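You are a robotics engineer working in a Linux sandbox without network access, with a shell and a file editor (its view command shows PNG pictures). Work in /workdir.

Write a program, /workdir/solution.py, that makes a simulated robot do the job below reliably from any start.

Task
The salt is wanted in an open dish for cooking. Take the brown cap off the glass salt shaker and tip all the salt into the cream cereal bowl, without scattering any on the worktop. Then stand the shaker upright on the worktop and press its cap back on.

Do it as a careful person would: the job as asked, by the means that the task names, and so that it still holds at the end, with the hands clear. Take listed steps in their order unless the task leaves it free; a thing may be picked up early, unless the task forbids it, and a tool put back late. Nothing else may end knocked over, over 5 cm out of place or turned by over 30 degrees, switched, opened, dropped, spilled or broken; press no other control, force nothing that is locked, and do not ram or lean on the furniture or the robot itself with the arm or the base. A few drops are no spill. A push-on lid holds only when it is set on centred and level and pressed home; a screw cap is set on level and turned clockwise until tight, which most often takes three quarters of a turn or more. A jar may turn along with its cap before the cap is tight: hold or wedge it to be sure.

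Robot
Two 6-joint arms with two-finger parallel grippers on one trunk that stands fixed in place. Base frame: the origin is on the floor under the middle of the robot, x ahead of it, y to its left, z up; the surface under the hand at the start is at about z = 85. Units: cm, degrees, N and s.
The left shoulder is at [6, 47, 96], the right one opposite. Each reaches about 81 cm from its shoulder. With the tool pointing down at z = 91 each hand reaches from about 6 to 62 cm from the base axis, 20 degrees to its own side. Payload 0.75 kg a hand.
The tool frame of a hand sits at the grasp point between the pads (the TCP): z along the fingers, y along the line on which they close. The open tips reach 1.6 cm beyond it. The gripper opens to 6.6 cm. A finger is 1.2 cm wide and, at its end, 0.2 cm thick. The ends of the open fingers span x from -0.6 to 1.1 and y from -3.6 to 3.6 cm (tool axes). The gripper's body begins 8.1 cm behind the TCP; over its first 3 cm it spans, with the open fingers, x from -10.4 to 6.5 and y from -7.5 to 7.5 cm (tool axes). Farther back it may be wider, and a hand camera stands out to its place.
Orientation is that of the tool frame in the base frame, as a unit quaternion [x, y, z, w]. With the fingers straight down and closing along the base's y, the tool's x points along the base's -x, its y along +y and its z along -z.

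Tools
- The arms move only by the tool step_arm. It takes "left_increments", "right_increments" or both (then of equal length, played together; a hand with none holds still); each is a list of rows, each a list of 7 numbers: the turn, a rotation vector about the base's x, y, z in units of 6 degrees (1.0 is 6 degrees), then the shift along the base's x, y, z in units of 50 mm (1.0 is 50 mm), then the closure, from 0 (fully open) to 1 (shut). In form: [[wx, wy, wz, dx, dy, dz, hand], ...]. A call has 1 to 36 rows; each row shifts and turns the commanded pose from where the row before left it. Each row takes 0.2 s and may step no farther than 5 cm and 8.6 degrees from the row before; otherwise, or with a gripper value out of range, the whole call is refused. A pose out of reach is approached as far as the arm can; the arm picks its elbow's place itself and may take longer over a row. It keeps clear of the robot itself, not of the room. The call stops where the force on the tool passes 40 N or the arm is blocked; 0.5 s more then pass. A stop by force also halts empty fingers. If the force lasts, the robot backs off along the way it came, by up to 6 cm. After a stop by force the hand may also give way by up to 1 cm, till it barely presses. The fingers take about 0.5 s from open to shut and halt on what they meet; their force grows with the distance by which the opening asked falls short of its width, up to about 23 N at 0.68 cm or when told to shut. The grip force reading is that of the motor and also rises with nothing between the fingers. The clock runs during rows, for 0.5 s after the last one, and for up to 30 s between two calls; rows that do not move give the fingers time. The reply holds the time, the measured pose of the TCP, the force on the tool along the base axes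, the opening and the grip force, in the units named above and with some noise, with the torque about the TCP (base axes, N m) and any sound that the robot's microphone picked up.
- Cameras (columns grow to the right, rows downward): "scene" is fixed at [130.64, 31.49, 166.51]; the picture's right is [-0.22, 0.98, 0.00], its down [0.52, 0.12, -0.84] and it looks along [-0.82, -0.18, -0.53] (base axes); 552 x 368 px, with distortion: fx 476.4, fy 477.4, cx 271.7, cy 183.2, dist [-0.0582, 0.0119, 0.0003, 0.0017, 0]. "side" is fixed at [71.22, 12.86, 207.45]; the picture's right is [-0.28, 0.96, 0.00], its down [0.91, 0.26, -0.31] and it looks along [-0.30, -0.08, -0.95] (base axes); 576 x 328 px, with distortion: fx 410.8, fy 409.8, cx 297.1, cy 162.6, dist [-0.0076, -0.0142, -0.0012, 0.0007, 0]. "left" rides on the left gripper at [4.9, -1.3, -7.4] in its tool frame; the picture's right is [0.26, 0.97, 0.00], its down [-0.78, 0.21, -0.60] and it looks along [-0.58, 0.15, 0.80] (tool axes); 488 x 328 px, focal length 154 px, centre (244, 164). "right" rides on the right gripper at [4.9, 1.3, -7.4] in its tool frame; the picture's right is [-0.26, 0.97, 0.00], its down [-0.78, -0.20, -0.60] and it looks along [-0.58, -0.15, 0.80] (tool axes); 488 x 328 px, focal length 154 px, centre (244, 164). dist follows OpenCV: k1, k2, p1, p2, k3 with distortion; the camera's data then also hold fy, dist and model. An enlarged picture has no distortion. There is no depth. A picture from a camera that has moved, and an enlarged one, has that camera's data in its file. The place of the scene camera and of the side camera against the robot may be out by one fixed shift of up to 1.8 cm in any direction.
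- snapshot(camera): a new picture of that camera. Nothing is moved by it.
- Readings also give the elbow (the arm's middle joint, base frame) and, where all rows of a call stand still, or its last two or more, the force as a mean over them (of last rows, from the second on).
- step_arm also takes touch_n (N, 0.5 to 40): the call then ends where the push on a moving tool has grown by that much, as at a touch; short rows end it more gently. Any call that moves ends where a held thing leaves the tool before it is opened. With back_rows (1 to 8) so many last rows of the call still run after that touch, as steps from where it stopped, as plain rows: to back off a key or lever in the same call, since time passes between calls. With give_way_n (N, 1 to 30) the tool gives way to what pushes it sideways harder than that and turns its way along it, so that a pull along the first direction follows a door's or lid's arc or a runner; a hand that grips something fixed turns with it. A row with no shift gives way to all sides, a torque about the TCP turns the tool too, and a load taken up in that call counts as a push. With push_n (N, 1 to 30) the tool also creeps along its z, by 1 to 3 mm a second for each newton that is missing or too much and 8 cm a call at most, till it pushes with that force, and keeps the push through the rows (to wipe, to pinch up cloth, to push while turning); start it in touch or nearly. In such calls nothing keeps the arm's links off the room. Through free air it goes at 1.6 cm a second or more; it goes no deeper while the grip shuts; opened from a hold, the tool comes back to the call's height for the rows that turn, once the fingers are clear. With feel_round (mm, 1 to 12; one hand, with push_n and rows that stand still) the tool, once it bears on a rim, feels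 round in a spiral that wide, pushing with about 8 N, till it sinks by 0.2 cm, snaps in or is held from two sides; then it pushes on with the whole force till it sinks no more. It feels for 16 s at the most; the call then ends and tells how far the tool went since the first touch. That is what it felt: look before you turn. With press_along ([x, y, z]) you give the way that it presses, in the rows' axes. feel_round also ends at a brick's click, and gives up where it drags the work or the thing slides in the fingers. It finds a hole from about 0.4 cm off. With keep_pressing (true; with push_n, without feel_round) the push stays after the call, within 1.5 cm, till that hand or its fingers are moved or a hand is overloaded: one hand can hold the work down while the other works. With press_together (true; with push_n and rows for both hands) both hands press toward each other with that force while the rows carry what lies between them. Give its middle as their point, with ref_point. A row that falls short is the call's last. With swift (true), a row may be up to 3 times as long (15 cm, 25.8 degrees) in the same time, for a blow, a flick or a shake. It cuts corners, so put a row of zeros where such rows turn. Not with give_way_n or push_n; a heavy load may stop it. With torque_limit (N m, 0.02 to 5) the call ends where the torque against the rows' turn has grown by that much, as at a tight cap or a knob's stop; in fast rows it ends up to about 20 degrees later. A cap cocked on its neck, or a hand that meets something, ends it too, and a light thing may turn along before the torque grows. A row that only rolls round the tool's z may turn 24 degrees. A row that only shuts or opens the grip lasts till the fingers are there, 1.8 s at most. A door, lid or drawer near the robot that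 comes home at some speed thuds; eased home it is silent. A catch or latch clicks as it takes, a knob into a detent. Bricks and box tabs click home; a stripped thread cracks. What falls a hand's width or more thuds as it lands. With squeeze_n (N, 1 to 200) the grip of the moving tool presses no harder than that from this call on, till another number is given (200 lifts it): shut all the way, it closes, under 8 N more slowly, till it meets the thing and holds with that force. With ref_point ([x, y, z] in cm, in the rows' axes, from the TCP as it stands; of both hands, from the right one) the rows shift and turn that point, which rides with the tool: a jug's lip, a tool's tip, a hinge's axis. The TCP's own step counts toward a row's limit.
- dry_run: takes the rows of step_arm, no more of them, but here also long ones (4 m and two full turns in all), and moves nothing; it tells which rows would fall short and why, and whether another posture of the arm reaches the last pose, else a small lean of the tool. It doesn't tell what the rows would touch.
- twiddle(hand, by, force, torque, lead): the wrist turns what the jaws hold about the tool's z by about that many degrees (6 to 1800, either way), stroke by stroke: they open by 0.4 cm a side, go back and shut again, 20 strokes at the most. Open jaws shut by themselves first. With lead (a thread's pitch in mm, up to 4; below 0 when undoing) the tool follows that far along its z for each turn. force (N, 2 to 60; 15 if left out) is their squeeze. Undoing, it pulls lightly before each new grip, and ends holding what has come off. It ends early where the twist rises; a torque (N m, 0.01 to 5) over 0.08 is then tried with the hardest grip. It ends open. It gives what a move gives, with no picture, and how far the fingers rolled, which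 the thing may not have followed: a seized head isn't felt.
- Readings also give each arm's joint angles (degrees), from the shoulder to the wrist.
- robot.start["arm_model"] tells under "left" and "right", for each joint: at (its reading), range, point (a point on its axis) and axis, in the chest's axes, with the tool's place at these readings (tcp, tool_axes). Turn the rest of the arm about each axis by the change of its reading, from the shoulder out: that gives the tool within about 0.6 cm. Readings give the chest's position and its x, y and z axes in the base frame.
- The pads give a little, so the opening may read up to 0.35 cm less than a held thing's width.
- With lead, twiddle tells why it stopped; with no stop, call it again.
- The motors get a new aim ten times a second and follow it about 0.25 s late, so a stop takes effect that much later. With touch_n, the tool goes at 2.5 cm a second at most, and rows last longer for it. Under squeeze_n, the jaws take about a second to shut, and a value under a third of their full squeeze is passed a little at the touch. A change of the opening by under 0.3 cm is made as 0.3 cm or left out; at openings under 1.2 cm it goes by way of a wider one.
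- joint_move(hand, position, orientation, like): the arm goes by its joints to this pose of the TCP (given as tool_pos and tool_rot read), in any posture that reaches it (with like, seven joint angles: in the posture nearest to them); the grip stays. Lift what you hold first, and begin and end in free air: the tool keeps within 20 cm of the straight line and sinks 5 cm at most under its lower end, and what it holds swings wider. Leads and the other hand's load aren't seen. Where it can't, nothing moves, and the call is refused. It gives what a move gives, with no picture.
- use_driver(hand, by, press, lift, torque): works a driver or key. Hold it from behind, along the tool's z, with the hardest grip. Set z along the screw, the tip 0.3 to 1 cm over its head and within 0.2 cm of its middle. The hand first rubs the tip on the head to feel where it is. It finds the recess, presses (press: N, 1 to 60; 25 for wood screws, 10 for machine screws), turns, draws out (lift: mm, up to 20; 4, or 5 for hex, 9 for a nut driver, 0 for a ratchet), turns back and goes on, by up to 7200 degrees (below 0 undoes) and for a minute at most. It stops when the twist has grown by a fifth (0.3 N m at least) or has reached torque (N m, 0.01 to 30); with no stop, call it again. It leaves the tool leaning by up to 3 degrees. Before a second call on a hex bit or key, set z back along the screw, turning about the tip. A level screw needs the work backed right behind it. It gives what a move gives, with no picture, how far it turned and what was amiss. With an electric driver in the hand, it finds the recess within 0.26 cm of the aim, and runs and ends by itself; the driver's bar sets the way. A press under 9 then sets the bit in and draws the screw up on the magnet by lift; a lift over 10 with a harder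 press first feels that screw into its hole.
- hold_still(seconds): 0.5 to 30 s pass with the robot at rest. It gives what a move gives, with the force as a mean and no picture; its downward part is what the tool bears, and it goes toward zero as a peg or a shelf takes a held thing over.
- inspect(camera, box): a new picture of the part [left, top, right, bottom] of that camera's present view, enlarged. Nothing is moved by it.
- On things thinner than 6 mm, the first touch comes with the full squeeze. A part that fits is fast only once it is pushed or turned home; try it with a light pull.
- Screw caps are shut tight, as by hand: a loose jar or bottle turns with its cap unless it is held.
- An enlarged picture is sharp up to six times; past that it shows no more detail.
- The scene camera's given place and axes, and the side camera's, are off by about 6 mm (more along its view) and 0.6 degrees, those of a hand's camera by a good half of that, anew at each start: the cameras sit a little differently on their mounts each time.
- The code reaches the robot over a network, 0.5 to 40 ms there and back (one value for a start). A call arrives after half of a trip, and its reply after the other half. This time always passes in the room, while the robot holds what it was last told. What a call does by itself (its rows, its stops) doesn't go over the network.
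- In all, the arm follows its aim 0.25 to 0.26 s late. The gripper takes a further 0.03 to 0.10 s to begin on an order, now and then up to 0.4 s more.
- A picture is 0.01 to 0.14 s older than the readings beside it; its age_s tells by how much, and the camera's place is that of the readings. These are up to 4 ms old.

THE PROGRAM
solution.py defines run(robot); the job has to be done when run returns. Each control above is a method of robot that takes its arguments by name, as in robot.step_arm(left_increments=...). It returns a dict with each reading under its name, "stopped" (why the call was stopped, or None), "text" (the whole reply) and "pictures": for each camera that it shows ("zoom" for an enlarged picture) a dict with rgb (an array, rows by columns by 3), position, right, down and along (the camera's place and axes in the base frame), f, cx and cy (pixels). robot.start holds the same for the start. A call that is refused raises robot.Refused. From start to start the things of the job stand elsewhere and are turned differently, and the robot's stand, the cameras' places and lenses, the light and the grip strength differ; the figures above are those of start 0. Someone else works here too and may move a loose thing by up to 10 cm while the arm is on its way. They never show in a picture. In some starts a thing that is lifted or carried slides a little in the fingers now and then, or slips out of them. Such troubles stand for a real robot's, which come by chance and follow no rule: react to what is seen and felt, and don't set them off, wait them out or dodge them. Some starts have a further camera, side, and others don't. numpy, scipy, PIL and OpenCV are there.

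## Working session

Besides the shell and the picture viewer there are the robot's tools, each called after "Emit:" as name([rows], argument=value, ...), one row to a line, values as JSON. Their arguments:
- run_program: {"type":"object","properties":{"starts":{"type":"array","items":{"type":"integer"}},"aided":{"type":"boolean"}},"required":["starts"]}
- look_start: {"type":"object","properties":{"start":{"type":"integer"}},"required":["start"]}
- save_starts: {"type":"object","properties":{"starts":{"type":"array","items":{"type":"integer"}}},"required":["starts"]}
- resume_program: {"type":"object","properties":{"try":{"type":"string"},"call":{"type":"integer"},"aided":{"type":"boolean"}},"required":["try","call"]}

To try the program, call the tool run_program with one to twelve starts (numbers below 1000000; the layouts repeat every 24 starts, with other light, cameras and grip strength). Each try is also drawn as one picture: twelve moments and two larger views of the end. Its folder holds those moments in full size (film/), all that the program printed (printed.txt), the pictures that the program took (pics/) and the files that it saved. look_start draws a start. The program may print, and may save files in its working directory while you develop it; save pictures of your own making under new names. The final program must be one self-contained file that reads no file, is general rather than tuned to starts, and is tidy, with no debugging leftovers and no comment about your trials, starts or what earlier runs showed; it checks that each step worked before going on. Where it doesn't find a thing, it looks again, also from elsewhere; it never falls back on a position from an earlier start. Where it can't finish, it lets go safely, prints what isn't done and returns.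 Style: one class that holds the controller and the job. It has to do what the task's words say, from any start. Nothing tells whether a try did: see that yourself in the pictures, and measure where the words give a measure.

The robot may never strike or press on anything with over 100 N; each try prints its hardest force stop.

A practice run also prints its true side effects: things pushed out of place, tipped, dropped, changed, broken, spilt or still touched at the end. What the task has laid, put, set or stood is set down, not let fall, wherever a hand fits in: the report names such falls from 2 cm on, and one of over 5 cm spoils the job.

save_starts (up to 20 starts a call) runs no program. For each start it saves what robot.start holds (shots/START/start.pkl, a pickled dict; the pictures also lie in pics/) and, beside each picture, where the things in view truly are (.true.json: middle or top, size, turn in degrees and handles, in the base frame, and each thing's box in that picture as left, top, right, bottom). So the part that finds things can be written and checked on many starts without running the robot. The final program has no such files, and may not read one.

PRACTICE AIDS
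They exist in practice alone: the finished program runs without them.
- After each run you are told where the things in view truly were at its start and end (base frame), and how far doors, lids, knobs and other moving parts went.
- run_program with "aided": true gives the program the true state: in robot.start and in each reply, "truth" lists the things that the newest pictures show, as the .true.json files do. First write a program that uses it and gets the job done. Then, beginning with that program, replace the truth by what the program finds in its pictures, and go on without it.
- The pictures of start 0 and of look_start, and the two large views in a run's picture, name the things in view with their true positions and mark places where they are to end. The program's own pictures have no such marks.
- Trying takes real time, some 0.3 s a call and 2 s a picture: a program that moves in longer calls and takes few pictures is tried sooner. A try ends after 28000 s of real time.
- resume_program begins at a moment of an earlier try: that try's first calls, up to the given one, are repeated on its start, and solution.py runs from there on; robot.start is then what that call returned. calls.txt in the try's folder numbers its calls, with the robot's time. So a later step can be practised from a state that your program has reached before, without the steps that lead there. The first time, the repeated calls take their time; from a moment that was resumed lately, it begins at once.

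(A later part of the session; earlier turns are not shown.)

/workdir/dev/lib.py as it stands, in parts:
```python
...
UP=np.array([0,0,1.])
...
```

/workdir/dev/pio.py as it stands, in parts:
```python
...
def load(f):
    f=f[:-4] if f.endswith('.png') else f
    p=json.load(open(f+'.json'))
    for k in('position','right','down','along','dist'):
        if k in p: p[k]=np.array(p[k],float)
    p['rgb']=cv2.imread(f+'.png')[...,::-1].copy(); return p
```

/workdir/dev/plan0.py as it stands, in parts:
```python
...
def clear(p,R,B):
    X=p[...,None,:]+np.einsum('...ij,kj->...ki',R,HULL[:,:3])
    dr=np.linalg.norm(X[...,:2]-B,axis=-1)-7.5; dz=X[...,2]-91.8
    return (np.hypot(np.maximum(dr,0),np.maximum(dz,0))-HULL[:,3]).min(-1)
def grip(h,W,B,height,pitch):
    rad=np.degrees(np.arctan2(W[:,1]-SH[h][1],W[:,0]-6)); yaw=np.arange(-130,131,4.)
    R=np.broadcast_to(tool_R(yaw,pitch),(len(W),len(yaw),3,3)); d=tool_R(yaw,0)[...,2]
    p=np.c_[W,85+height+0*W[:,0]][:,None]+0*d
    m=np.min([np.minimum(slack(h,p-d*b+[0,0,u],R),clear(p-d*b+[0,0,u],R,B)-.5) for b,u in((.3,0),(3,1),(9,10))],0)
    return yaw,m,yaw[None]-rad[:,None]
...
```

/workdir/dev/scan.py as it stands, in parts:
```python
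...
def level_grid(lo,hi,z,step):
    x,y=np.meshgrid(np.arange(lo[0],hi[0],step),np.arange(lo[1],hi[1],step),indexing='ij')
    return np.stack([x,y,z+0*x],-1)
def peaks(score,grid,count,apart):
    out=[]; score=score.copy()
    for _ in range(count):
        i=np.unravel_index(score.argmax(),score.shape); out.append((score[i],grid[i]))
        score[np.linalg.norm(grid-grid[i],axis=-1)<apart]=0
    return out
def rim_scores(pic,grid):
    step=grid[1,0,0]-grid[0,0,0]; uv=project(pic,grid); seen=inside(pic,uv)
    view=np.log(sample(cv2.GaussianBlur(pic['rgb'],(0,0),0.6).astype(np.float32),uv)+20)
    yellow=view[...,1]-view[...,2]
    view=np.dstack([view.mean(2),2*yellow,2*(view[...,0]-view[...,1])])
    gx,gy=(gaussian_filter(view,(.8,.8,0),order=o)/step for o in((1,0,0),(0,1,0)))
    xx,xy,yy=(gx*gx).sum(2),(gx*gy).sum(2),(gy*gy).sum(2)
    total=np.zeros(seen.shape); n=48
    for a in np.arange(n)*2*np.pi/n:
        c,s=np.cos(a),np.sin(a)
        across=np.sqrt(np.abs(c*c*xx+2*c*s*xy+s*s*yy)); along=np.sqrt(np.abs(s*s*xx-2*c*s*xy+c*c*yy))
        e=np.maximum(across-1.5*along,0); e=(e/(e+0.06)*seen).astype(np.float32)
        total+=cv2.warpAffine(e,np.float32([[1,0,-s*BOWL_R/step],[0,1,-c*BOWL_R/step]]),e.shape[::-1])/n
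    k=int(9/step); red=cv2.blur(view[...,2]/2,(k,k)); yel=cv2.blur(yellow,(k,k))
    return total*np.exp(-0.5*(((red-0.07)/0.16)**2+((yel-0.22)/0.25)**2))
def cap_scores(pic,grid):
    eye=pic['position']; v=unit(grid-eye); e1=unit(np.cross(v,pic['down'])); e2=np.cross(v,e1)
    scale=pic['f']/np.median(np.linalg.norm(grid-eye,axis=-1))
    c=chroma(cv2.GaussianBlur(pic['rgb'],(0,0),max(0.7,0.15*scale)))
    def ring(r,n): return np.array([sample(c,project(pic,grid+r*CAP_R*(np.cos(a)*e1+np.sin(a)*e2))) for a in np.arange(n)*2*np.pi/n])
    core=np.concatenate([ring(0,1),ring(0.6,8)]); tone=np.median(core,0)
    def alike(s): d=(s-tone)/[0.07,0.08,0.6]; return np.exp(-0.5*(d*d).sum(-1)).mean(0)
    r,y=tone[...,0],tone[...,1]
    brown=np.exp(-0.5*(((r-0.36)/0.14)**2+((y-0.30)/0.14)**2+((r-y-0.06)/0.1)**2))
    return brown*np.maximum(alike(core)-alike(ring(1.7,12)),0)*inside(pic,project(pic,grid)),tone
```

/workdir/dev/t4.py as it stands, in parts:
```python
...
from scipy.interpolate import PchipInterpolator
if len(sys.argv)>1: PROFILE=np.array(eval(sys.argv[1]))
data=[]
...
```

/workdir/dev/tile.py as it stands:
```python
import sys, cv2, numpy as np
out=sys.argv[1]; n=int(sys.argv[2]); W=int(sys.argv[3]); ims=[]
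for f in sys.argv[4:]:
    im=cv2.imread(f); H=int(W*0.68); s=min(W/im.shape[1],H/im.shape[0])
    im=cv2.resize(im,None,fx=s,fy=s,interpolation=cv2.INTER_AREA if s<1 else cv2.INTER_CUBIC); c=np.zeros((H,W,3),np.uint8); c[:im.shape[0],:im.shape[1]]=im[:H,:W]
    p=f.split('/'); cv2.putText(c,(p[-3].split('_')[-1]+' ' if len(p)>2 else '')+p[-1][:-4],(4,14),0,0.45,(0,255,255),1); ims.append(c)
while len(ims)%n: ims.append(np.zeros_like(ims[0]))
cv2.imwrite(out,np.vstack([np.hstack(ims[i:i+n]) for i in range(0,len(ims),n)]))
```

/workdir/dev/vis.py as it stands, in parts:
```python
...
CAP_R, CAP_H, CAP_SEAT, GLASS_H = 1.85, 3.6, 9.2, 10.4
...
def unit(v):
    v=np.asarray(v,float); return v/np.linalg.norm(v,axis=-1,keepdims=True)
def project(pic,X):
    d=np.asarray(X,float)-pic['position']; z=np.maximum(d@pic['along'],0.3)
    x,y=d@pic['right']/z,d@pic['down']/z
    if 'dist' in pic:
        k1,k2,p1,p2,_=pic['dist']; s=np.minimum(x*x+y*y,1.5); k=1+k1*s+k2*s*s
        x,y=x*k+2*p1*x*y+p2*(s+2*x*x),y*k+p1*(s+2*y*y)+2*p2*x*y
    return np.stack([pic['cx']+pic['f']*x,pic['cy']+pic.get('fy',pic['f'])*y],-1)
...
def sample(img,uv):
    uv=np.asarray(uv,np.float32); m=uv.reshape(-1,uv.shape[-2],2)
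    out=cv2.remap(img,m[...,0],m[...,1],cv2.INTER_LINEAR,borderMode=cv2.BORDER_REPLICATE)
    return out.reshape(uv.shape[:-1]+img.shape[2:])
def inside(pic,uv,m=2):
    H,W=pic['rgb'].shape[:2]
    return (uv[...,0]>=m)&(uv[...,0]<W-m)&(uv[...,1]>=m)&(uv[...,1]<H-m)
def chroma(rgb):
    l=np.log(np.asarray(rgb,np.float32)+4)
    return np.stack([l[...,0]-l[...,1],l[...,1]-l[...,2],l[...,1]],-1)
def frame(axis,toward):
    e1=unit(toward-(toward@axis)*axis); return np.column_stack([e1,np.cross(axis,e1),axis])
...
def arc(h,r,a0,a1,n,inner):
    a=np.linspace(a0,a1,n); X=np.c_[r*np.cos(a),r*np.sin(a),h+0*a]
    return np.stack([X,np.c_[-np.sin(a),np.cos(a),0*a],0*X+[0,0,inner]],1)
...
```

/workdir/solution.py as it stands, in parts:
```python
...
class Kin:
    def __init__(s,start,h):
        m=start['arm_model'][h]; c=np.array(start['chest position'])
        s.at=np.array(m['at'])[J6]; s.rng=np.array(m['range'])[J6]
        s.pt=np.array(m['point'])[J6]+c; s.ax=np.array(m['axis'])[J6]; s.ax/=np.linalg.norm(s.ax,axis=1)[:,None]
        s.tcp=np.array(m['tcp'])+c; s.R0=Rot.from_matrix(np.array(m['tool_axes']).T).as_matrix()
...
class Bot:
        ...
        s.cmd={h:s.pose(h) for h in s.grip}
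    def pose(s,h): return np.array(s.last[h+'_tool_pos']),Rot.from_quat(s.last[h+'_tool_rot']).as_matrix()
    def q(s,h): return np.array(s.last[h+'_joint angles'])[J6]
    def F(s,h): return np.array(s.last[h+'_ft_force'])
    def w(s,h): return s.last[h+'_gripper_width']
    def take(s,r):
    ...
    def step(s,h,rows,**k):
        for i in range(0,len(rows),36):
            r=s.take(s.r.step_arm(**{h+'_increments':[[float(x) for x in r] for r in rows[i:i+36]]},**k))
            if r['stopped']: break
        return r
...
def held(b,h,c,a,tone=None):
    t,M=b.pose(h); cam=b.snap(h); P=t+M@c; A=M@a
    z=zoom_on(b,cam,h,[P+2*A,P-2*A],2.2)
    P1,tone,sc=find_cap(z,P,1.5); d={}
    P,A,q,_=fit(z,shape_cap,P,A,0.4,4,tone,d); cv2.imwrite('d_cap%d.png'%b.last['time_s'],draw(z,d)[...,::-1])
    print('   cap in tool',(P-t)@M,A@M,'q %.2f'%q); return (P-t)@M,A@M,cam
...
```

```bash
cd /workdir; python - <<'E'
s=open('dev/scan.py').read(); s=s[:s.index('def cap_scores')]
s+='''def cap_scores(pic,grid):
    eye=pic['position']; v=unit(grid-eye); e1=unit(np.cross(v,pic['down'])); e2=np.cross(v,e1)
    scale=pic['f']/np.median(np.linalg.norm(grid-eye,axis=-1))
    c=chroma(cv2.GaussianBlur(pic['rgb'],(0,0),max(0.7,0.15*scale)))
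    def at(offsets): return np.array([sample(c,project(pic,grid+o)) for o in offsets])
    def ring(r,n): return [r*CAP_R*(np.cos(a)*e1+np.sin(a)*e2) for a in np.arange(n)*2*np.pi/n]
    core=at([0]+ring(0.6,8)); tone=np.median(core,0); r,y=tone[...,0],tone[...,1]
    def alike(s): d=(s-tone)/[0.08,0.09,0.6]; return np.exp(-0.5*(d*d).sum(-1)).mean(0)
    def paler(s): return np.clip((r+y-s[...,0]-s[...,1]-0.1)/0.15,0,1)
    brown=np.exp(-0.5*(((r-0.30)/0.12)**2+((y-0.27)/0.12)**2+((r-y-0.03)/0.08)**2))
    near=-unit(v*[1,1,0]); glass=at([1.9*near-h*UP for h in(5,6,7)])
    pale=(paler(glass)*np.clip((glass[...,2]-tone[...,2]+0.5)/0.4,0,1)).mean(0)
    return brown*alike(core)*paler(at(ring(1.7,12))).mean(0)*(0.3+0.7*pale)*inside(pic,project(pic,grid)),tone
'''
open('dev/scan.py','w').write(s)
E
cat > dev/t7.py <<'E'
import sys; sys.path.insert(0,'dev')
from scipy.ndimage import gaussian_filter
exec(open('dev/lib.py').read()); exec(open('dev/vis.py').read()); exec(open('dev/scan.py').read()); from pio import load
L=pickle.load(open('dev/lay.pkl','rb')); t0=time.time(); bad=[]
for s in range(40):
    S=np.array(L[s]['lid']['centre']); line='%2d'%s
    for c in('scene','side'):
        p=load(f'shots/{s}/pics/000_{c}.png')
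        g=level_grid((25,-45),(80,40),96,0.5); sc,tone=cap_scores(p,g); k=peaks(sc,g,4,4)
        line+=' | '+' '.join(('*' if np.linalg.norm(P-S)<4.5 else ' ')+'%.2f'%v for v,P in k)+' e %4.1f'%np.linalg.norm(k[0][1]-S)
        if np.linalg.norm(k[0][1]-S)>4.5 or k[0][0]<0.35:
            im=p['rgb'].copy(); cv2.circle(im,tuple(project(p,S).astype(int)),16,(0,255,0)); cv2.circle(im,tuple(project(p,k[0][1]).astype(int)),13,(255,0,0)); cv2.imwrite('dev/o_%d_%s.png'%(s,c),im[...,::-1]); bad.append('dev/o_%d_%s.png'%(s,c))
    print(line)
print(time.time()-t0,len(bad)); import os; os.system('python dev/tile.py dev/t.png 3 560 '+' '.join(bad[:12]))
E
rm dev/o_*; python dev/t7.py
```

```text
 0 | *0.38  0.38  0.34  0.31 e  2.0 | *0.75  0.54  0.52  0.45 e  1.0
 1 | *0.58  0.52  0.51  0.47 e  2.6 |  0.47 *0.45  0.40  0.39 e 26.5
 2 |  0.55  0.51  0.46  0.44 e 54.7 |  0.53  0.46 *0.40  0.39 e 22.4
 3 | *0.43  0.22  0.19  0.16 e  2.5 |  0.45 *0.44  0.40  0.33 e 20.0
 4 |  0.73 *0.63  0.58  0.44 e 50.6 | *0.68  0.39  0.38  0.32 e  1.7
 5 | *0.68  0.39  0.23  0.20 e  1.9 |  0.59  0.45  0.39  0.38 e 10.5
 6 | *0.86  0.11  0.06  0.06 e  0.8 |  0.74  0.73  0.56  0.55 e 19.1
 7 | *0.66  0.40  0.31  0.31 e  1.6 |  0.54  0.43  0.41  0.37 e 24.0
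 8 | *0.81  0.61  0.43  0.39 e  1.4 | *0.65  0.56  0.41  0.41 e  1.0
 9 | *0.91  0.20  0.20  0.19 e  3.1 | *0.73  0.57  0.53  0.50 e  0.7
10 | *0.59  0.24 *0.20  0.18 e  0.7 | *0.61  0.56  0.55  0.50 e  1.2
11 |  0.47  0.36  0.32  0.32 e 23.1 | *0.63  0.55  0.45  0.40 e  2.2
12 | *0.73  0.52  0.38  0.36 e  2.7 |  0.62  0.50 *0.44  0.43 e 20.7
13 | *0.81  0.43  0.24  0.24 e  2.1 | *0.70  0.56  0.48  0.45 e  0.8
14 |  0.71 *0.65  0.57  0.52 e  5.6 | *0.56  0.55  0.46  0.38 e  0.1
15 |  0.59  0.46  0.34  0.33 e  9.0 |  0.41  0.31  0.30  0.30 e 23.7
16 |  0.71  0.68  0.57  0.53 e 21.5 |  0.55  0.50 *0.48  0.40 e 24.0
17 |  0.71  0.65  0.63  0.62 e 18.5 |  0.55  0.53  0.37  0.36 e 22.2
18 | *0.55  0.42  0.34  0.33 e  1.6 |  0.50  0.45  0.41 *0.36 e 39.6
19 | *0.72  0.60  0.44  0.37 e  4.1 |  0.41  0.38  0.36  0.35 e 22.3
20 |  0.49  0.44  0.40  0.39 e 26.4 |  0.49 *0.38  0.35  0.34 e 13.3
21 | *0.52  0.19  0.09 *0.08 e  0.9 |  0.45  0.36  0.35 *0.30 e 12.4
22 | *0.82  0.55  0.52  0.43 e  0.8 | *0.77  0.52  0.46  0.41 e  0.7
23 | *0.83  0.56  0.47  0.45 e  4.4 | *0.85  0.57  0.49  0.48 e  1.6
24 | *0.67  0.41  0.32  0.30 e  2.6 |  0.56  0.50  0.42  0.34 e 29.7
25 |  0.43  0.35  0.33  0.31 e 46.7 | *0.88  0.41  0.40  0.35 e  1.5
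26 |  0.60  0.45 *0.45  0.41 e 20.2 | *0.88  0.59  0.53  0.42 e  1.6
27 | *0.98  0.51  0.42  0.39 e  2.3 | *0.94  0.46  0.45  0.38 e  1.7
28 |  0.70 *0.68  0.65  0.52 e 41.5 |  0.55 *0.52  0.39  0.36 e 29.3
29 | *0.65  0.50  0.50  0.48 e  2.9 |  0.50  0.45  0.39  0.38 e 30.8
30 | *0.72  0.65  0.61  0.52 e  1.2 | *0.83  0.55  0.46  0.29 e  1.2
31 |  0.70  0.70 *0.66  0.65 e 40.6 | *0.52  0.44  0.42  0.37 e  0.6
32 |  0.58  0.54 *0.53  0.46 e 37.3 | *0.84  0.50  0.40  0.39 e  0.6
33 | *0.74  0.23  0.15 *0.13 e  3.6 |  0.72  0.66  0.61  0.58 e 24.7
34 |  0.57  0.55 *0.47  0.47 e 54.9 |  0.50  0.42  0.36 *0.35 e 11.4
35 |  0.38  0.34  0.30  0.27 e 15.6 |  0.55  0.55  0.51  0.41 e 25.9
36 |  0.72  0.61  0.60  0.56 e 58.5 |  0.57  0.54  0.44  0.39 e 32.5
37 |  0.79  0.61 *0.57  0.48 e 52.0 | *0.62  0.45  0.41  0.38 e  1.0
38 | *0.36 *0.13  0.04  0.03 e  2.3 |  0.66  0.50  0.45  0.45 e 10.2
39 | *0.84  0.65  0.44  0.40 e  1.3 |  0.46  0.42  0.41  0.35 e 19.6
6.563338279724121 40
```

View /workdir/dev/t.png

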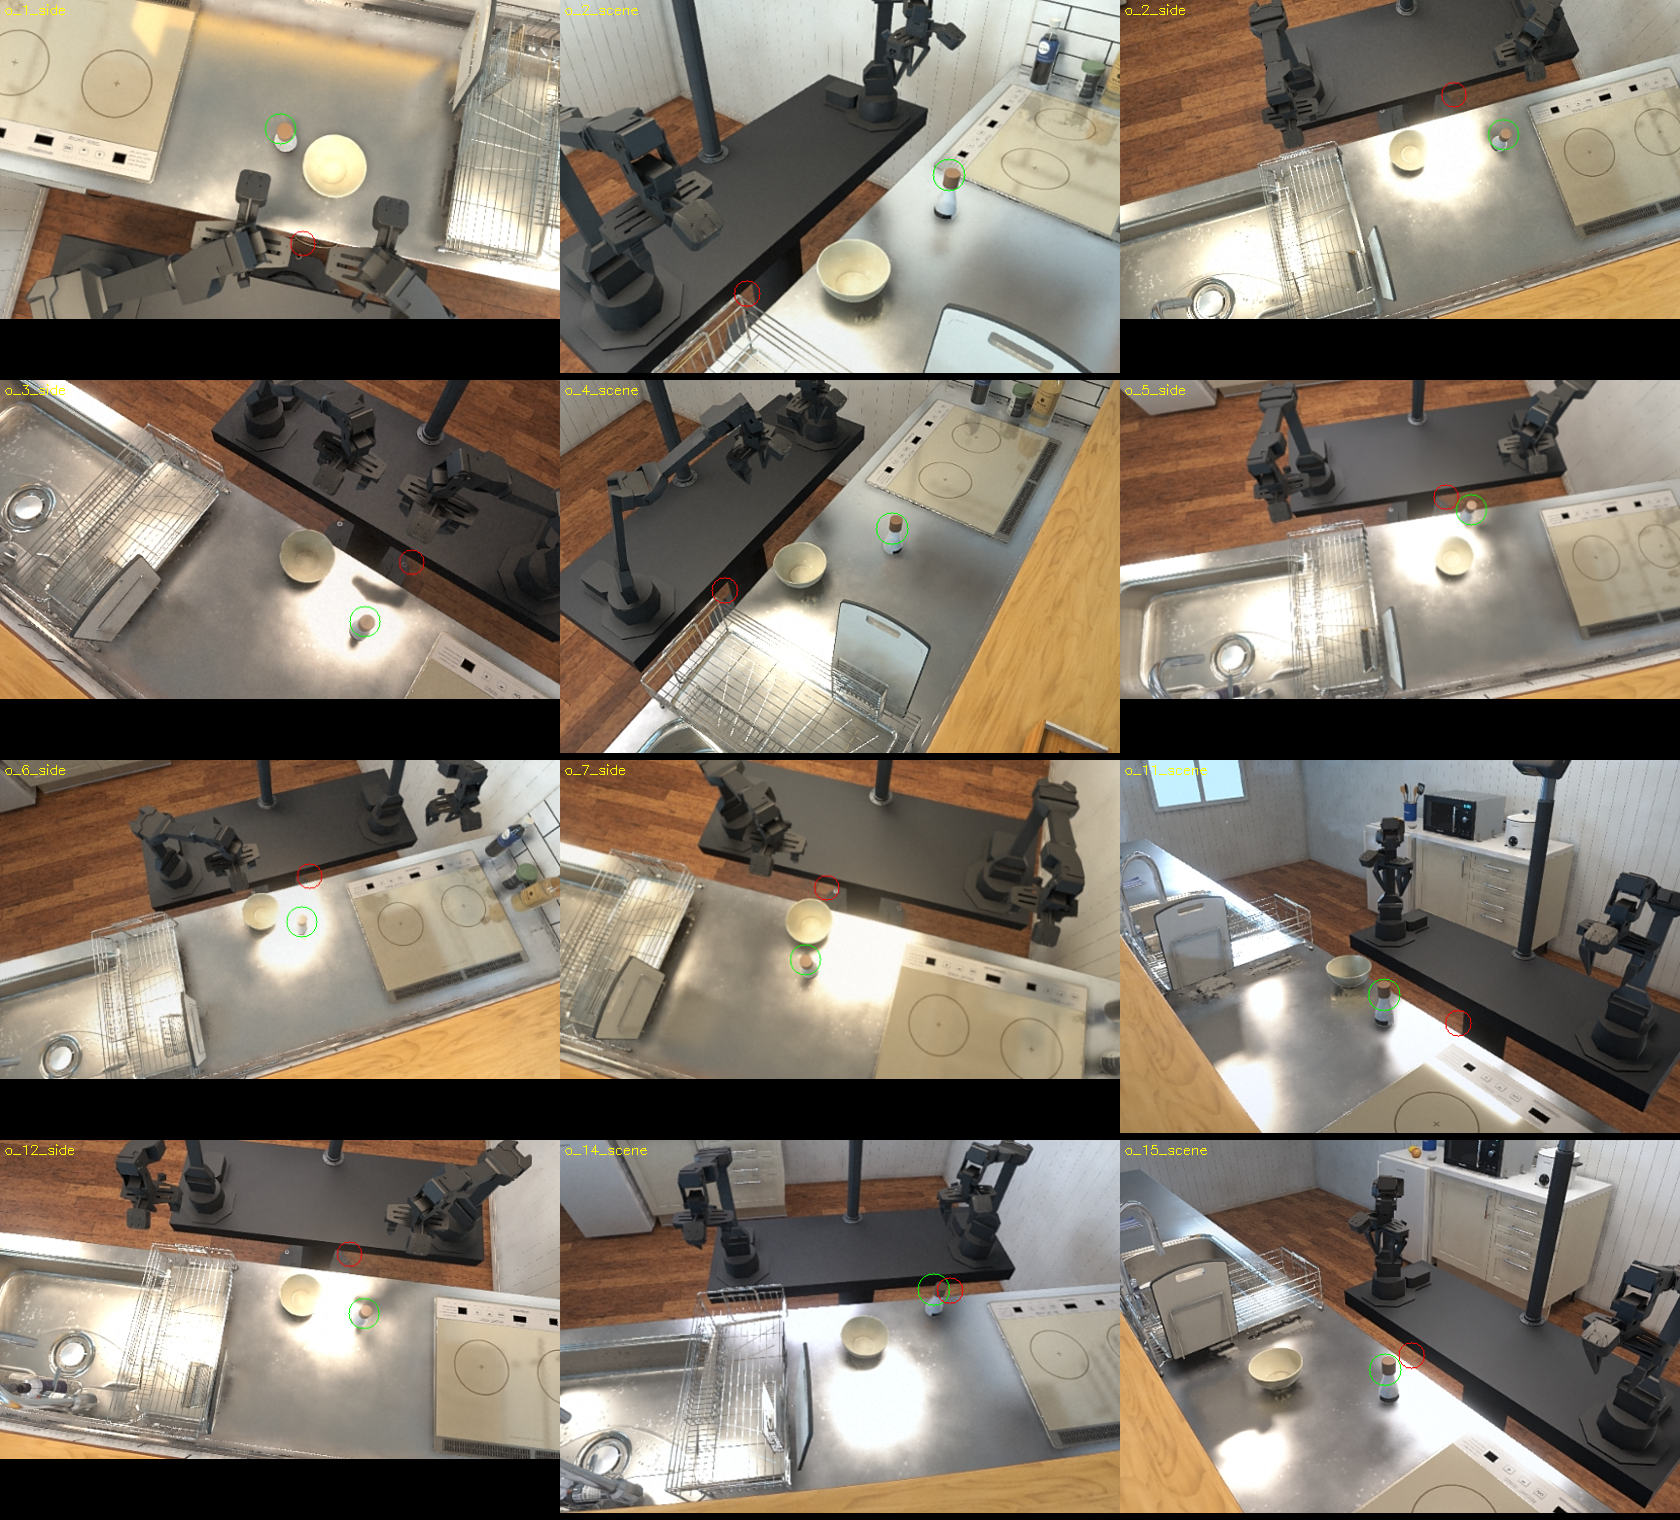

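```bash
cd /workdir; python - <<'E'
s=open('dev/scan.py').read(); s=s[:s.index('def rim_scores')]
s+='''def shape_bowl(eye):
    c=arc(0,BOWL_R,0,6.15,48,0); return c,np.zeros(len(c),bool)
def outline(pic,shape,P,A):
    F=frame(A,pic['position']-P); o,iscap=shape((pic['position']-P)@F)
    X=P+o[:,0]@F.T; uv=project(pic,X); T=unit(project(pic,X+0.01*o[:,1]@F.T)-uv)
    N=T[:,::-1]*[1,-1]; N*=np.sign(np.sum(N*(uv-project(pic,P+o[:,2]@F.T)),1)+1e-9)[:,None]
    return X,uv,N,iscap
def outline_scores(pic,shape,grid,sigma=0.9):
    c=np.log(pic['rgb'].astype(np.float32)+20); c=np.dstack([c.mean(2),2*(c[...,0]-c[...,1]),2*(c[...,1]-c[...,2])])
    gu,gv=(gaussian_filter(c,(sigma,sigma,0),order=o) for o in((0,1,0),(1,0,0)))
    tensor=np.dstack([(gu*gu).sum(2),2*(gu*gv).sum(2),(gv*gv).sum(2)]); out=np.zeros(grid.shape[:2])
    for i in range(0,grid.shape[0],40):
        for j in range(0,grid.shape[1],40):
            tile=grid[i:i+40,j:j+40]; mid=tile.mean((0,1))
            X,_,N,_=outline(pic,shape,mid,UP); uv=project(pic,tile[:,:,None]+(X-mid)[::2]); u,v=N[::2].T
            t=sample(tensor,uv); across=np.abs((t*np.c_[u*u,u*v,v*v]).sum(-1))
            e=np.maximum(np.sqrt(across)-1.5*np.sqrt(np.abs(t[...,0]+t[...,2]-across)),0)
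            out[i:i+40,j:j+40]=(e/(e+0.02)*inside(pic,uv)).mean(-1)
    return out
def tones(pic,grid,blur):
    return sample(chroma(cv2.GaussianBlur(pic['rgb'],(0,0),blur)),project(pic,grid))
def cap_scores(pic,grid):
    t=tones(pic,grid,1.5); r,y=t[...,0],t[...,1]
    brown=np.clip((r+y-0.1)/0.25,0,1)*np.clip(r/0.15,0,1)*np.exp(-0.5*((r-y-0.03)/0.15)**2)
    return outline_scores(pic,shape_capped,grid)*(0.3+0.7*brown),t
'''
open('dev/scan.py','w').write(s)
s=open('dev/t7.py').read().replace("96,0.5)","96,0.3)").replace("k[0][0]<0.35","k[0][0]<k[1][0]*1.1").replace("('scene','side')","eval(sys.argv[1])"); open('dev/t7.py','w').write(s)
E
rm dev/o_*; python dev/t7.py "'scene','side','left','right'"
```

```text
  File "/workdir/dev/t7.py", line 7
    for c ineval(sys.argv[1]):
          ^^^^^^
SyntaxError: invalid syntax
```

```bash
cd /workdir; sed -i 's/ineval/in eval/' dev/t7.py; python dev/t7.py "'scene','side','left','right'" 2>&1 | tail -45
```

```text
 0 | *0.81  0.37  0.28  0.27 e  1.7 | *0.63  0.34  0.29  0.24 e  0.7 |  0.44  0.37  0.34  0.33 e 47.3 |  0.40  0.40  0.37  0.34 e 41.9
 1 | *0.69  0.34  0.33  0.25 e  1.5 | *0.55  0.52  0.46  0.34 e  1.1 | *0.68  0.36  0.36  0.32 e  2.7 |  0.46  0.38  0.37  0.37 e 60.9
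 2 | *0.62  0.47  0.39  0.34 e  1.5 | *0.51  0.30  0.28  0.26 e  0.4 | *0.52  0.31  0.30  0.29 e  1.5 |  0.42  0.38  0.33  0.31 e 52.1
 3 | *0.69  0.37  0.36  0.34 e  0.9 | *0.64  0.41  0.29  0.26 e  0.3 | *0.72  0.31  0.30  0.28 e  3.0 |  0.41  0.39  0.38  0.38 e 61.1
 4 | *0.63  0.52  0.48  0.40 e  2.3 | *0.59  0.38  0.30  0.27 e  1.6 | *0.77  0.51  0.36  0.35 e  0.9 |  0.39  0.39  0.38  0.34 e 29.8
 5 | *0.74  0.45  0.37  0.35 e  1.6 | *0.54  0.32  0.25  0.24 e  1.8 | *0.42  0.41  0.39  0.37 e  2.1 |  0.39  0.31  0.30  0.28 e 42.9
 6 | *0.75  0.30  0.26  0.24 e  1.4 | *0.31  0.28  0.24  0.24 e  0.5 |  0.20  0.20  0.19  0.18 e 39.1 |  0.20  0.19  0.18  0.17 e 25.3
 7 | *0.56  0.40  0.25  0.24 e  1.3 | *0.51  0.30  0.30  0.26 e  1.0 |  0.40  0.39  0.32  0.26 e 50.2 | *0.63  0.39  0.39  0.37 e  1.0
 8 | *0.57  0.30  0.27  0.20 e  1.1 | *0.64  0.49  0.45  0.37 e  1.0 | *0.73  0.47  0.34  0.34 e  2.1 |  0.35  0.34  0.32  0.31 e 51.9
 9 | *0.68  0.26  0.23  0.18 e  2.1 | *0.80  0.35  0.27  0.27 e  1.0 |  0.33  0.28  0.27  0.24 e 42.7 |  0.30 *0.30  0.29  0.21 e 15.5
10 | *0.73  0.32  0.30  0.28 e  0.9 | *0.61  0.39  0.28  0.28 e  1.3 | *0.61  0.37  0.36  0.35 e  0.5 |  0.38  0.36  0.32  0.32 e 52.1
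11 | *0.70  0.34  0.30  0.26 e  2.9 | *0.56  0.38  0.35  0.33 e  1.6 |  0.47  0.43  0.42  0.42 e 31.0 |  0.39  0.37  0.35  0.35 e 42.7
12 | *0.62  0.36  0.31  0.27 e  1.7 | *0.48  0.30  0.30  0.26 e  0.5 | *0.70  0.39  0.35  0.35 e  1.7 |  0.34  0.34  0.33  0.30 e 51.2
13 | *0.78  0.32  0.31  0.30 e  1.9 | *0.71  0.35  0.35  0.31 e  0.6 |  0.71  0.45  0.32  0.30 e  4.5 |  0.50  0.44  0.36  0.35 e 45.8
14 | *0.62  0.28  0.25  0.25 e  2.6 | *0.87  0.48  0.43  0.40 e  0.1 | *0.69  0.40  0.36  0.33 e  1.6 |  0.34  0.31  0.29  0.26 e 52.1
15 | *0.75  0.28  0.28  0.25 e  2.2 |  0.33  0.22  0.21  0.20 e 30.1 |  0.44  0.41  0.40  0.35 e 27.6 |  0.34  0.32  0.30  0.29 e 43.4
16 | *0.80  0.31  0.31  0.29 e  3.6 | *0.52  0.24  0.24  0.24 e  1.2 | *0.74  0.43  0.34  0.33 e  2.3 |  0.42  0.31  0.31  0.30 e 23.9
17 | *0.53  0.40  0.33  0.32 e  1.5 | *0.63  0.28  0.27  0.26 e  0.5 | *0.73  0.40  0.34  0.31 e  1.1 |  0.44  0.44  0.39  0.37 e 59.0
18 | *0.57  0.47  0.44  0.42 e  1.5 | *0.71  0.34  0.26  0.26 e  0.5 | *0.65  0.45  0.44  0.43 e  1.2 |  0.54  0.48  0.47  0.39 e 42.7
19 | *0.66  0.37  0.30  0.24 e  3.3 | *0.48  0.27  0.26  0.24 e  0.7 | *0.45  0.43  0.39  0.34 e  2.5 |  0.38  0.32  0.32  0.30 e 22.1
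20 | *0.39  0.32  0.32  0.26 e  1.0 | *0.58  0.41  0.41  0.33 e  0.9 |  0.46  0.45  0.41  0.38 e 26.9 |  0.55  0.50  0.45  0.42 e 35.4
21 | *0.75  0.55  0.52  0.52 e  1.6 | *0.51  0.36  0.29  0.26 e  2.1 | *0.62  0.44  0.38  0.33 e  1.8 | *0.73  0.40  0.40  0.34 e  0.9
22 | *0.65  0.33  0.32  0.30 e  0.1 | *0.67  0.30  0.30  0.29 e  1.3 | *0.61  0.36  0.35  0.35 e  1.3 |  0.38  0.38  0.37  0.36 e 48.3
23 | *0.64  0.50  0.41  0.40 e  3.3 | *0.57  0.43  0.31  0.29 e  0.6 | *0.71  0.44  0.36  0.35 e  3.0 |  0.30  0.28  0.26  0.20 e 54.7
24 | *0.64  0.32  0.28  0.28 e  1.1 |  0.28  0.26  0.24  0.23 e 26.1 |  0.39  0.39  0.36  0.35 e 38.6 |  0.31  0.31  0.30  0.30 e  7.6
25 | *0.68  0.34  0.26  0.25 e  2.1 | *0.60  0.33  0.26  0.25 e  1.2 | *0.74  0.42  0.35  0.31 e  3.4 |  0.42  0.32  0.31  0.27 e 51.1
26 | *0.64  0.41  0.36  0.35 e  2.2 | *0.60  0.34  0.30  0.30 e  1.2 | *0.76  0.39  0.34  0.32 e  3.2 |  0.45  0.36  0.35  0.34 e 62.4
27 | *0.71  0.35  0.33  0.33 e  1.4 | *0.58  0.40  0.34  0.32 e  1.3 | *0.64 *0.41  0.33  0.31 e  2.4 |  0.45  0.39  0.35  0.33 e 50.3
28 | *0.57  0.41  0.37  0.35 e  2.7 | *0.57  0.35  0.32  0.31 e  1.7 |  0.47  0.37  0.29  0.17 e 40.8 |  0.42  0.38  0.36  0.36 e 53.7
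29 | *0.75  0.35  0.29  0.23 e  1.3 | *0.51  0.28  0.27  0.25 e  0.9 | *0.41  0.39  0.36  0.35 e  2.1 | *0.54  0.40  0.39  0.36 e  1.9
30 | *0.59  0.31  0.24  0.22 e  1.2 | *0.76  0.41  0.39  0.38 e  1.4 |  0.29  0.23  0.20  0.15 e 42.2 |  0.31  0.30  0.25  0.22 e 11.6
31 | *0.71  0.34  0.22  0.22 e  2.7 | *0.75  0.51  0.44  0.43 e  1.0 |  0.39  0.37  0.31  0.28 e 50.2 |  0.33  0.31  0.31  0.30 e 24.8
32 | *0.70  0.28  0.24  0.15 e  0.7 | *0.54  0.36  0.33  0.27 e  0.7 |  0.37  0.35  0.32  0.31 e 51.1 |  0.36  0.34  0.34  0.33 e 45.7
33 | *0.70  0.28  0.28  0.21 e  2.6 | *0.39  0.28  0.23  0.23 e  1.0 |  0.25  0.24  0.24  0.18 e 44.7 |  0.34  0.32  0.30  0.29 e  7.2
34 | *0.74  0.39  0.36  0.27 e  2.6 | *0.54  0.31  0.30  0.25 e  1.2 | *0.63  0.37  0.34  0.30 e  0.7 | *0.60  0.32  0.32  0.31 e  3.5
35 | *0.73  0.35  0.30  0.30 e  2.4 |  0.30 *0.27  0.27  0.27 e 19.7 |  0.49  0.45  0.43  0.40 e 28.6 |  0.38  0.37  0.36  0.34 e 21.1
36 | *0.54  0.36  0.34  0.31 e  0.9 | *0.55  0.31  0.26  0.26 e  0.8 | *0.68  0.38  0.36  0.35 e  1.7 |  0.38  0.32  0.29  0.29 e 50.9
37 | *0.65  0.34  0.32  0.25 e  1.1 | *0.76  0.34  0.28  0.27 e  0.3 | *0.69  0.33  0.32  0.30 e  4.0 |  0.48  0.43  0.38  0.36 e 45.3
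38 | *0.66 *0.38  0.29  0.29 e  1.8 | *0.56  0.31  0.29  0.28 e  1.4 | *0.56  0.39  0.34  0.33 e  2.4 |  0.43  0.32  0.27  0.26 e 52.8
39 | *0.64  0.42  0.28  0.28 e  1.0 |  0.27  0.24  0.23  0.23 e 19.3 |  0.43  0.40  0.37  0.34 e 31.1 |  0.46  0.38  0.35  0.34 e 17.1
74.24125552177429 60
```

```bash
cd /workdir; cat > dev/main.py <<'E'
"""Uncap the salt shaker, empty it into the cereal bowl, stand it up and press the cap back on.

The right hand holds the shaker by its neck and pours; the left hand works the cap. Things are
found by their outlines, and every grip and fit is guided by the camera of the hand that makes it.
Lengths are in cm, angles in degrees.
"""
import cv2
import numpy as np
from scipy.interpolate import PchipInterpolator
from scipy.ndimage import gaussian_filter, gaussian_filter1d
from scipy.spatial.transform import Rotation

UP = np.array([0.0, 0.0, 1.0])
TOP = 85.0
CAP_R, CAP_H, CAP_MID = 1.85, 3.6, 11.0
MOUTH_R, MOUTH_INNER_R, MOUTH_H = 1.58, 1.39, 10.4
BOWL_R, BOWL_H = 7.4, 6.8
GLASS_R = PchipInterpolator([0.3, 1, 1.5, 2, 3, 4, 5, 6, 7, 8, 8.5, 9.2, MOUTH_H],
                            [2.68, 2.79, 2.82, 2.81, 2.68, 2.49, 2.19, 1.88, 1.65, 1.5, 1.5, 1.53, MOUTH_R])

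# Grips on the standing shaker: height over the worktop, pitch of the tool, opening beforehand.
NECK_GRIP = (7.1, 15.0, 6.6)
CAP_GRIP = (11.8, 25.0, 5.5)
FULL_OPENING = 6.6
# Pouring: roll and pitch of the tool; the mouth's place ahead of, left of and above the bowl's foot.
POUR_ENTRY = [(0, 15, -4, -2, 20), (35, 15, -4, -2, 19), (65, 15, -4, -2, 17)]
POUR = [(85, 15, 0, -2.5, 13.5), (130, 15, 0, -2.2, 13), (150, 13, 0, -1.2, 14), (180, 6, 0, 0, 16.5)]
POUR_EXIT = [(130, 15, 0, -1, 16), (70, 15, 0, 0, 18), (0, 15, 0, 0, 20.5)]
# Balls (x, y, z, radius) in the tool frame that enclose a hand.
HULL = np.array([[0.3, side * y, z, r] for side in (1, -1)
                 for y, z, r in ((3.4, 0.5, 1), (4, -3, 1.7), (4.5, -6, 2.5), (5.3, -9.7, 2.8))]
                + [[0, 0, -9.7, 3], [4.2, 0, -8.5, 2.6], [-5, 0, -10.5, 3], [-9.5, 0, -10.5, 3.2],
                   [0, 0, -14, 3.8], [0, 0, -19, 3.8]])


# Geometry

def length(v):
    return np.linalg.norm(v, axis=-1)


def unit(v):
    return v / np.linalg.norm(v, axis=-1, keepdims=True)


def turn_matrix(vector):
    return Rotation.from_rotvec(vector, degrees=True).as_matrix()


def turn_vector(matrix):
    return Rotation.from_matrix(matrix).as_rotvec(degrees=True)


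def angle(a, b):
    return np.degrees(np.arctan2(length(np.cross(a, b)), a @ b))


def align(a, b):
    """The shortest turn that takes direction a to direction b."""
    normal = np.cross(a, b)
    return turn_matrix(normal / max(length(normal), 1e-9) * angle(a, b))


def euler(a, b, c):
    angles = np.stack(np.broadcast_arrays(a, b, c), -1)
    return Rotation.from_euler('ZYZ', angles.reshape(-1, 3), degrees=True).as_matrix().reshape(angles.shape + (3,))


def attitude(yaw, pitch, roll=0.0):
    """Tool axes for fingers that point along yaw and by pitch below level."""
    return euler(yaw, np.add(pitch, 90.0), roll)


def heading(yaw):
    return attitude(yaw, 0.0)[..., 2]


def on_top(place, height):
    """The point at this height over the worktop, straight above or below place."""
    return np.asarray(place) * [1, 1, 0] + (TOP + height) * UP


def level_grid(low, high, height, step):
    x, y = np.meshgrid(np.arange(low[0], high[0], step), np.arange(low[1], high[1], step), indexing='ij')
    return np.stack([x, y, np.full_like(x, TOP + height)], -1)


def bowl_clearance(centres, radii, bowl):
    """The least gap between a set of balls and the bowl."""
    beside = np.maximum(length((centres - bowl)[..., :2]) - BOWL_R, 0)
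    above = np.maximum(centres[..., 2] - TOP - BOWL_H, 0)
    return (np.hypot(beside, above) - radii).min(-1)


def hand_clearance(place, axes, bowl):
    return bowl_clearance(place[..., None, :] + HULL[:, :3] @ np.swapaxes(axes, -1, -2), HULL[:, 3], bowl)


# Outlines. Each takes the eye in the thing's frame (z along its axis, x toward the eye) and gives
# rows of (point, tangent, point inside), and which of these rows border on the brown cap.

def flank(height, radius, eye):
    cosine = (radius + np.gradient(radius, height) * (eye[2] - height)) / eye[0]
    sine = np.sqrt(np.clip(1 - cosine ** 2, 0, 1))
    sides = [np.c_[radius * cosine, side * radius * sine, height] for side in (1, -1)]
    return np.vstack([np.stack([x, np.gradient(x, axis=0), x * UP], 1)[np.abs(cosine) < 0.95] for x in sides])


def arc(height, radius, middle, half, count):
    a = middle + np.linspace(-half, half, count)
    points = np.c_[radius * np.cos(a), radius * np.sin(a), np.full(count, height)]
    return np.stack([points, np.cross(UP, points), 0 * points], 1)


def glass_flank(eye, origin, low, high):
    height = np.arange(low, high, 0.25)
    return flank(height - origin, GLASS_R(height), eye)


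def cap_shape(eye):
    height = np.linspace(-1, 1, 16) * (CAP_H / 2 - 0.25)
    near = np.arccos(min(CAP_R / eye[0], 1))
    parts = [flank(height, np.full(16, CAP_R), eye)]
    for end in (CAP_H / 2, -CAP_H / 2):
        faces_eye = (eye[2] - end) * end > 0
        parts.append(arc(end, CAP_R, np.pi, np.pi - near - 0.25, 16) if faces_eye
                     else arc(end, CAP_R, 0, near - 0.25, 16))
    rows = np.vstack(parts)
    return rows, np.ones(len(rows), bool)


def capped_shape(eye):
    """The closed shaker, about the middle of its cap."""
    cap, _ = cap_shape(eye)
    rows = np.vstack([cap, glass_flank(eye, CAP_MID, 1, 8.9)])
    return rows, np.arange(len(rows)) < len(cap)


def open_shape(eye):
    """The open shaker, about the middle of its mouth."""
    rims = [arc(0, r, 0, 3.07, 44) for r in (MOUTH_R, MOUTH_INNER_R)] if eye[2] > 0 else [arc(0, MOUTH_R, 0, 1.2, 24)]
    rows = np.vstack(rims + [glass_flank(eye, MOUTH_H, 1, MOUTH_H - 0.2)])
    return rows, np.zeros(len(rows), bool)


def rim_shape(eye):
    """The bowl's rim, about its middle."""
    return arc(0, BOWL_R, 0, 3.1, 80), np.zeros(80, bool)


# Pictures

def project(picture, points):
    offset = points - picture['position']
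    depth = np.maximum(offset @ picture['along'], 0.3)
    x, y = offset @ picture['right'] / depth, offset @ picture['down'] / depth
    if 'dist' in picture:
        k1, k2, p1, p2, _ = picture['dist']
        s = np.minimum(x * x + y * y, 1.5)
        k = 1 + k1 * s + k2 * s * s
        x, y = x * k + 2 * p1 * x * y + p2 * (s + 2 * x * x), y * k + p1 * (s + 2 * y * y) + 2 * p2 * x * y
    return np.stack([picture['cx'] + picture['f'] * x, picture['cy'] + picture.get('fy', picture['f']) * y], -1)


def pixels_per_cm(picture, point):
    return picture['f'] / max((point - picture['position']) @ picture['along'], 3.0)


def inside(picture, pixels, margin=2):
    size = np.array(picture['rgb'].shape[1::-1])
    return np.all((pixels >= margin) & (pixels < size - margin), -1)


def sample(image, pixels):
    table = pixels.astype(np.float32).reshape(-1, pixels.shape[-2], 2)
    values = cv2.remap(image, table, None, cv2.INTER_LINEAR, borderMode=cv2.BORDER_REPLICATE)
    return values.reshape(pixels.shape[:-1] + image.shape[2:])


def tones(picture, blur):
    """Redness, yellowness and brightness of each pixel, on a log scale."""
    red, green, blue = cv2.split(np.log(cv2.GaussianBlur(picture['rgb'], (0, 0), blur).astype(np.float32) + 4))
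    return np.dstack([red - green, green - blue, green])


def brownish(tone):
    red, yellow = tone[..., 0], tone[..., 1]
    return (np.clip((red + yellow - 0.1) / 0.25, 0, 1) * np.clip(red / 0.15, 0, 1)
            * np.exp(-0.5 * ((red - yellow - 0.03) / 0.15) ** 2))


def creamy(tone):
    return np.exp(-0.5 * (((tone[..., 0] - 0.07) / 0.2) ** 2 + ((tone[..., 1] - 0.22) / 0.3) ** 2))


def cap_likeness(picture, centre):
    """How much each pixel resembles the brownest colour round the supposed middle of the cap."""
    tone = tones(picture, 1.0)
    x, y = np.meshgrid(*[np.linspace(-1.3, 1.3, 11)] * 2)
    patch = sample(tone, project(picture, centre + np.outer(x, picture['right']) + np.outer(y, picture['down'])))
    own = np.median(patch[np.argsort(-brownish(patch))[:70]], 0)
    hue = own[:2] / max(length(own[:2]), 1e-6)
    off = tone - own
    spread = (off[..., :2] @ hue / 0.16) ** 2 + (off[..., :2] @ [hue[1], -hue[0]] / 0.08) ** 2 + (off[..., 2] / 0.8) ** 2
    return (np.exp(-0.5 * spread) * min(1.0, 2 * brownish(own))).astype(np.float32)


def view_frame(picture, centre, axis):
    side = unit(np.cross(axis, picture['position'] - centre + 1e-6))
    return np.column_stack([np.cross(side, axis), side, axis])


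def outline(picture, shape, centre, axis):
    """A shape's outline points, their pixels, the outward normals there, and which are the cap's."""
    frame = view_frame(picture, centre, axis)
    rows, on_cap = shape((picture['position'] - centre) @ frame)
    points, tangents, inner = np.moveaxis(rows @ frame.T, 1, 0)
    pixels = project(picture, centre + points)
    normals = unit((project(picture, centre + points + 0.01 * tangents) - pixels)[:, ::-1] * [1, -1] + 1e-12)
    normals[np.sum(normals * (pixels - project(picture, centre + inner)), 1) < 0] *= -1
    return centre + points, pixels, normals, on_cap


def scan(picture, shape, colour, grid):
    """The places of a level grid where the upright shape best matches the picture, best first."""
    scale = pixels_per_cm(picture, grid.mean((0, 1)))
    blur = max(0.9, 0.2 * scale)
    red, green, blue = cv2.split(np.log(picture['rgb'].astype(np.float32) + 20))
    layers = np.dstack([(red + green + blue) / 3, 2 * (red - green), 2 * (green - blue)])
    du, dv = (blur * gaussian_filter(layers, (blur, blur, 0), order=order) for order in ((0, 1, 0), (1, 0, 0)))
    tensor = np.dstack([(du * du).sum(2), 2 * (du * dv).sum(2), (dv * dv).sum(2)])
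    score = 0.3 + 0.7 * colour(sample(tones(picture, 1.6 * blur), project(picture, grid)))
    for i in range(0, grid.shape[0], 20):
        for j in range(0, grid.shape[1], 20):
            tile = grid[i:i + 20, j:j + 20]
            middle = tile.mean((0, 1))
            points, _, normals, _ = outline(picture, shape, middle, UP)
            pixels, (u, v) = project(picture, tile[:, :, None] + (points - middle)[::2]), normals[::2].T
            local = sample(tensor, pixels)
            across = np.abs((local * np.c_[u * u, u * v, v * v]).sum(-1))
            edge = np.maximum(np.sqrt(across) - 1.5 * np.sqrt(np.abs(local[..., 0] + local[..., 2] - across)), 0)
            score[i:i + 20, j:j + 20] *= (edge / (edge + 0.018) * inside(picture, pixels)).mean(-1)
    found = []
    for _ in range(3):
        best = np.unravel_index(score.argmax(), score.shape)
        found.append((score[best], grid[best]))
        score[length(grid - grid[best]) < 4] = 0
    return found


def edge_profiles(picture, likeness, shape, centre, axis, reach):
    """Edge strength across the outline at each of its points, and how each moves with the pose."""
    points, pixels, normals, on_cap = outline(picture, shape, centre, axis)
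    shown = inside(picture, pixels, 3)
    points, pixels, normals, on_cap = points[shown], pixels[shown], normals[shown], on_cap[shown]
    if len(points) < 12:
        return None
    scale = pixels_per_cm(picture, centre)
    half = int(reach * scale) + 8
    strips = (pixels[:, None, None] + np.arange(-half, half + 1)[:, None] * normals[:, None, None]
              + np.linspace(-3, 3, 5)[:, None, None] * (normals[:, ::-1] * [1, -1])[:, None, None])
    light = np.log(sample(picture['rgb'], strips).astype(np.float32) + 20)
    across = length(gaussian_filter1d(light.mean(1), 1.0, axis=1, order=1))
    along = length(gaussian_filter1d(light[:, 3:].mean(1) - light[:, :2].mean(1), 1.5, axis=1)) / 4.5
    edge = np.maximum(across - along, 0)
    strength = edge / (edge + 0.03)
    if on_cap.any():
        k, n = max(2, int(0.06 * scale)), 2 * half + 1
        brown = np.pad(sample(likeness, strips).mean(1), ((0, 0), (4 * k, 4 * k)), 'edge')
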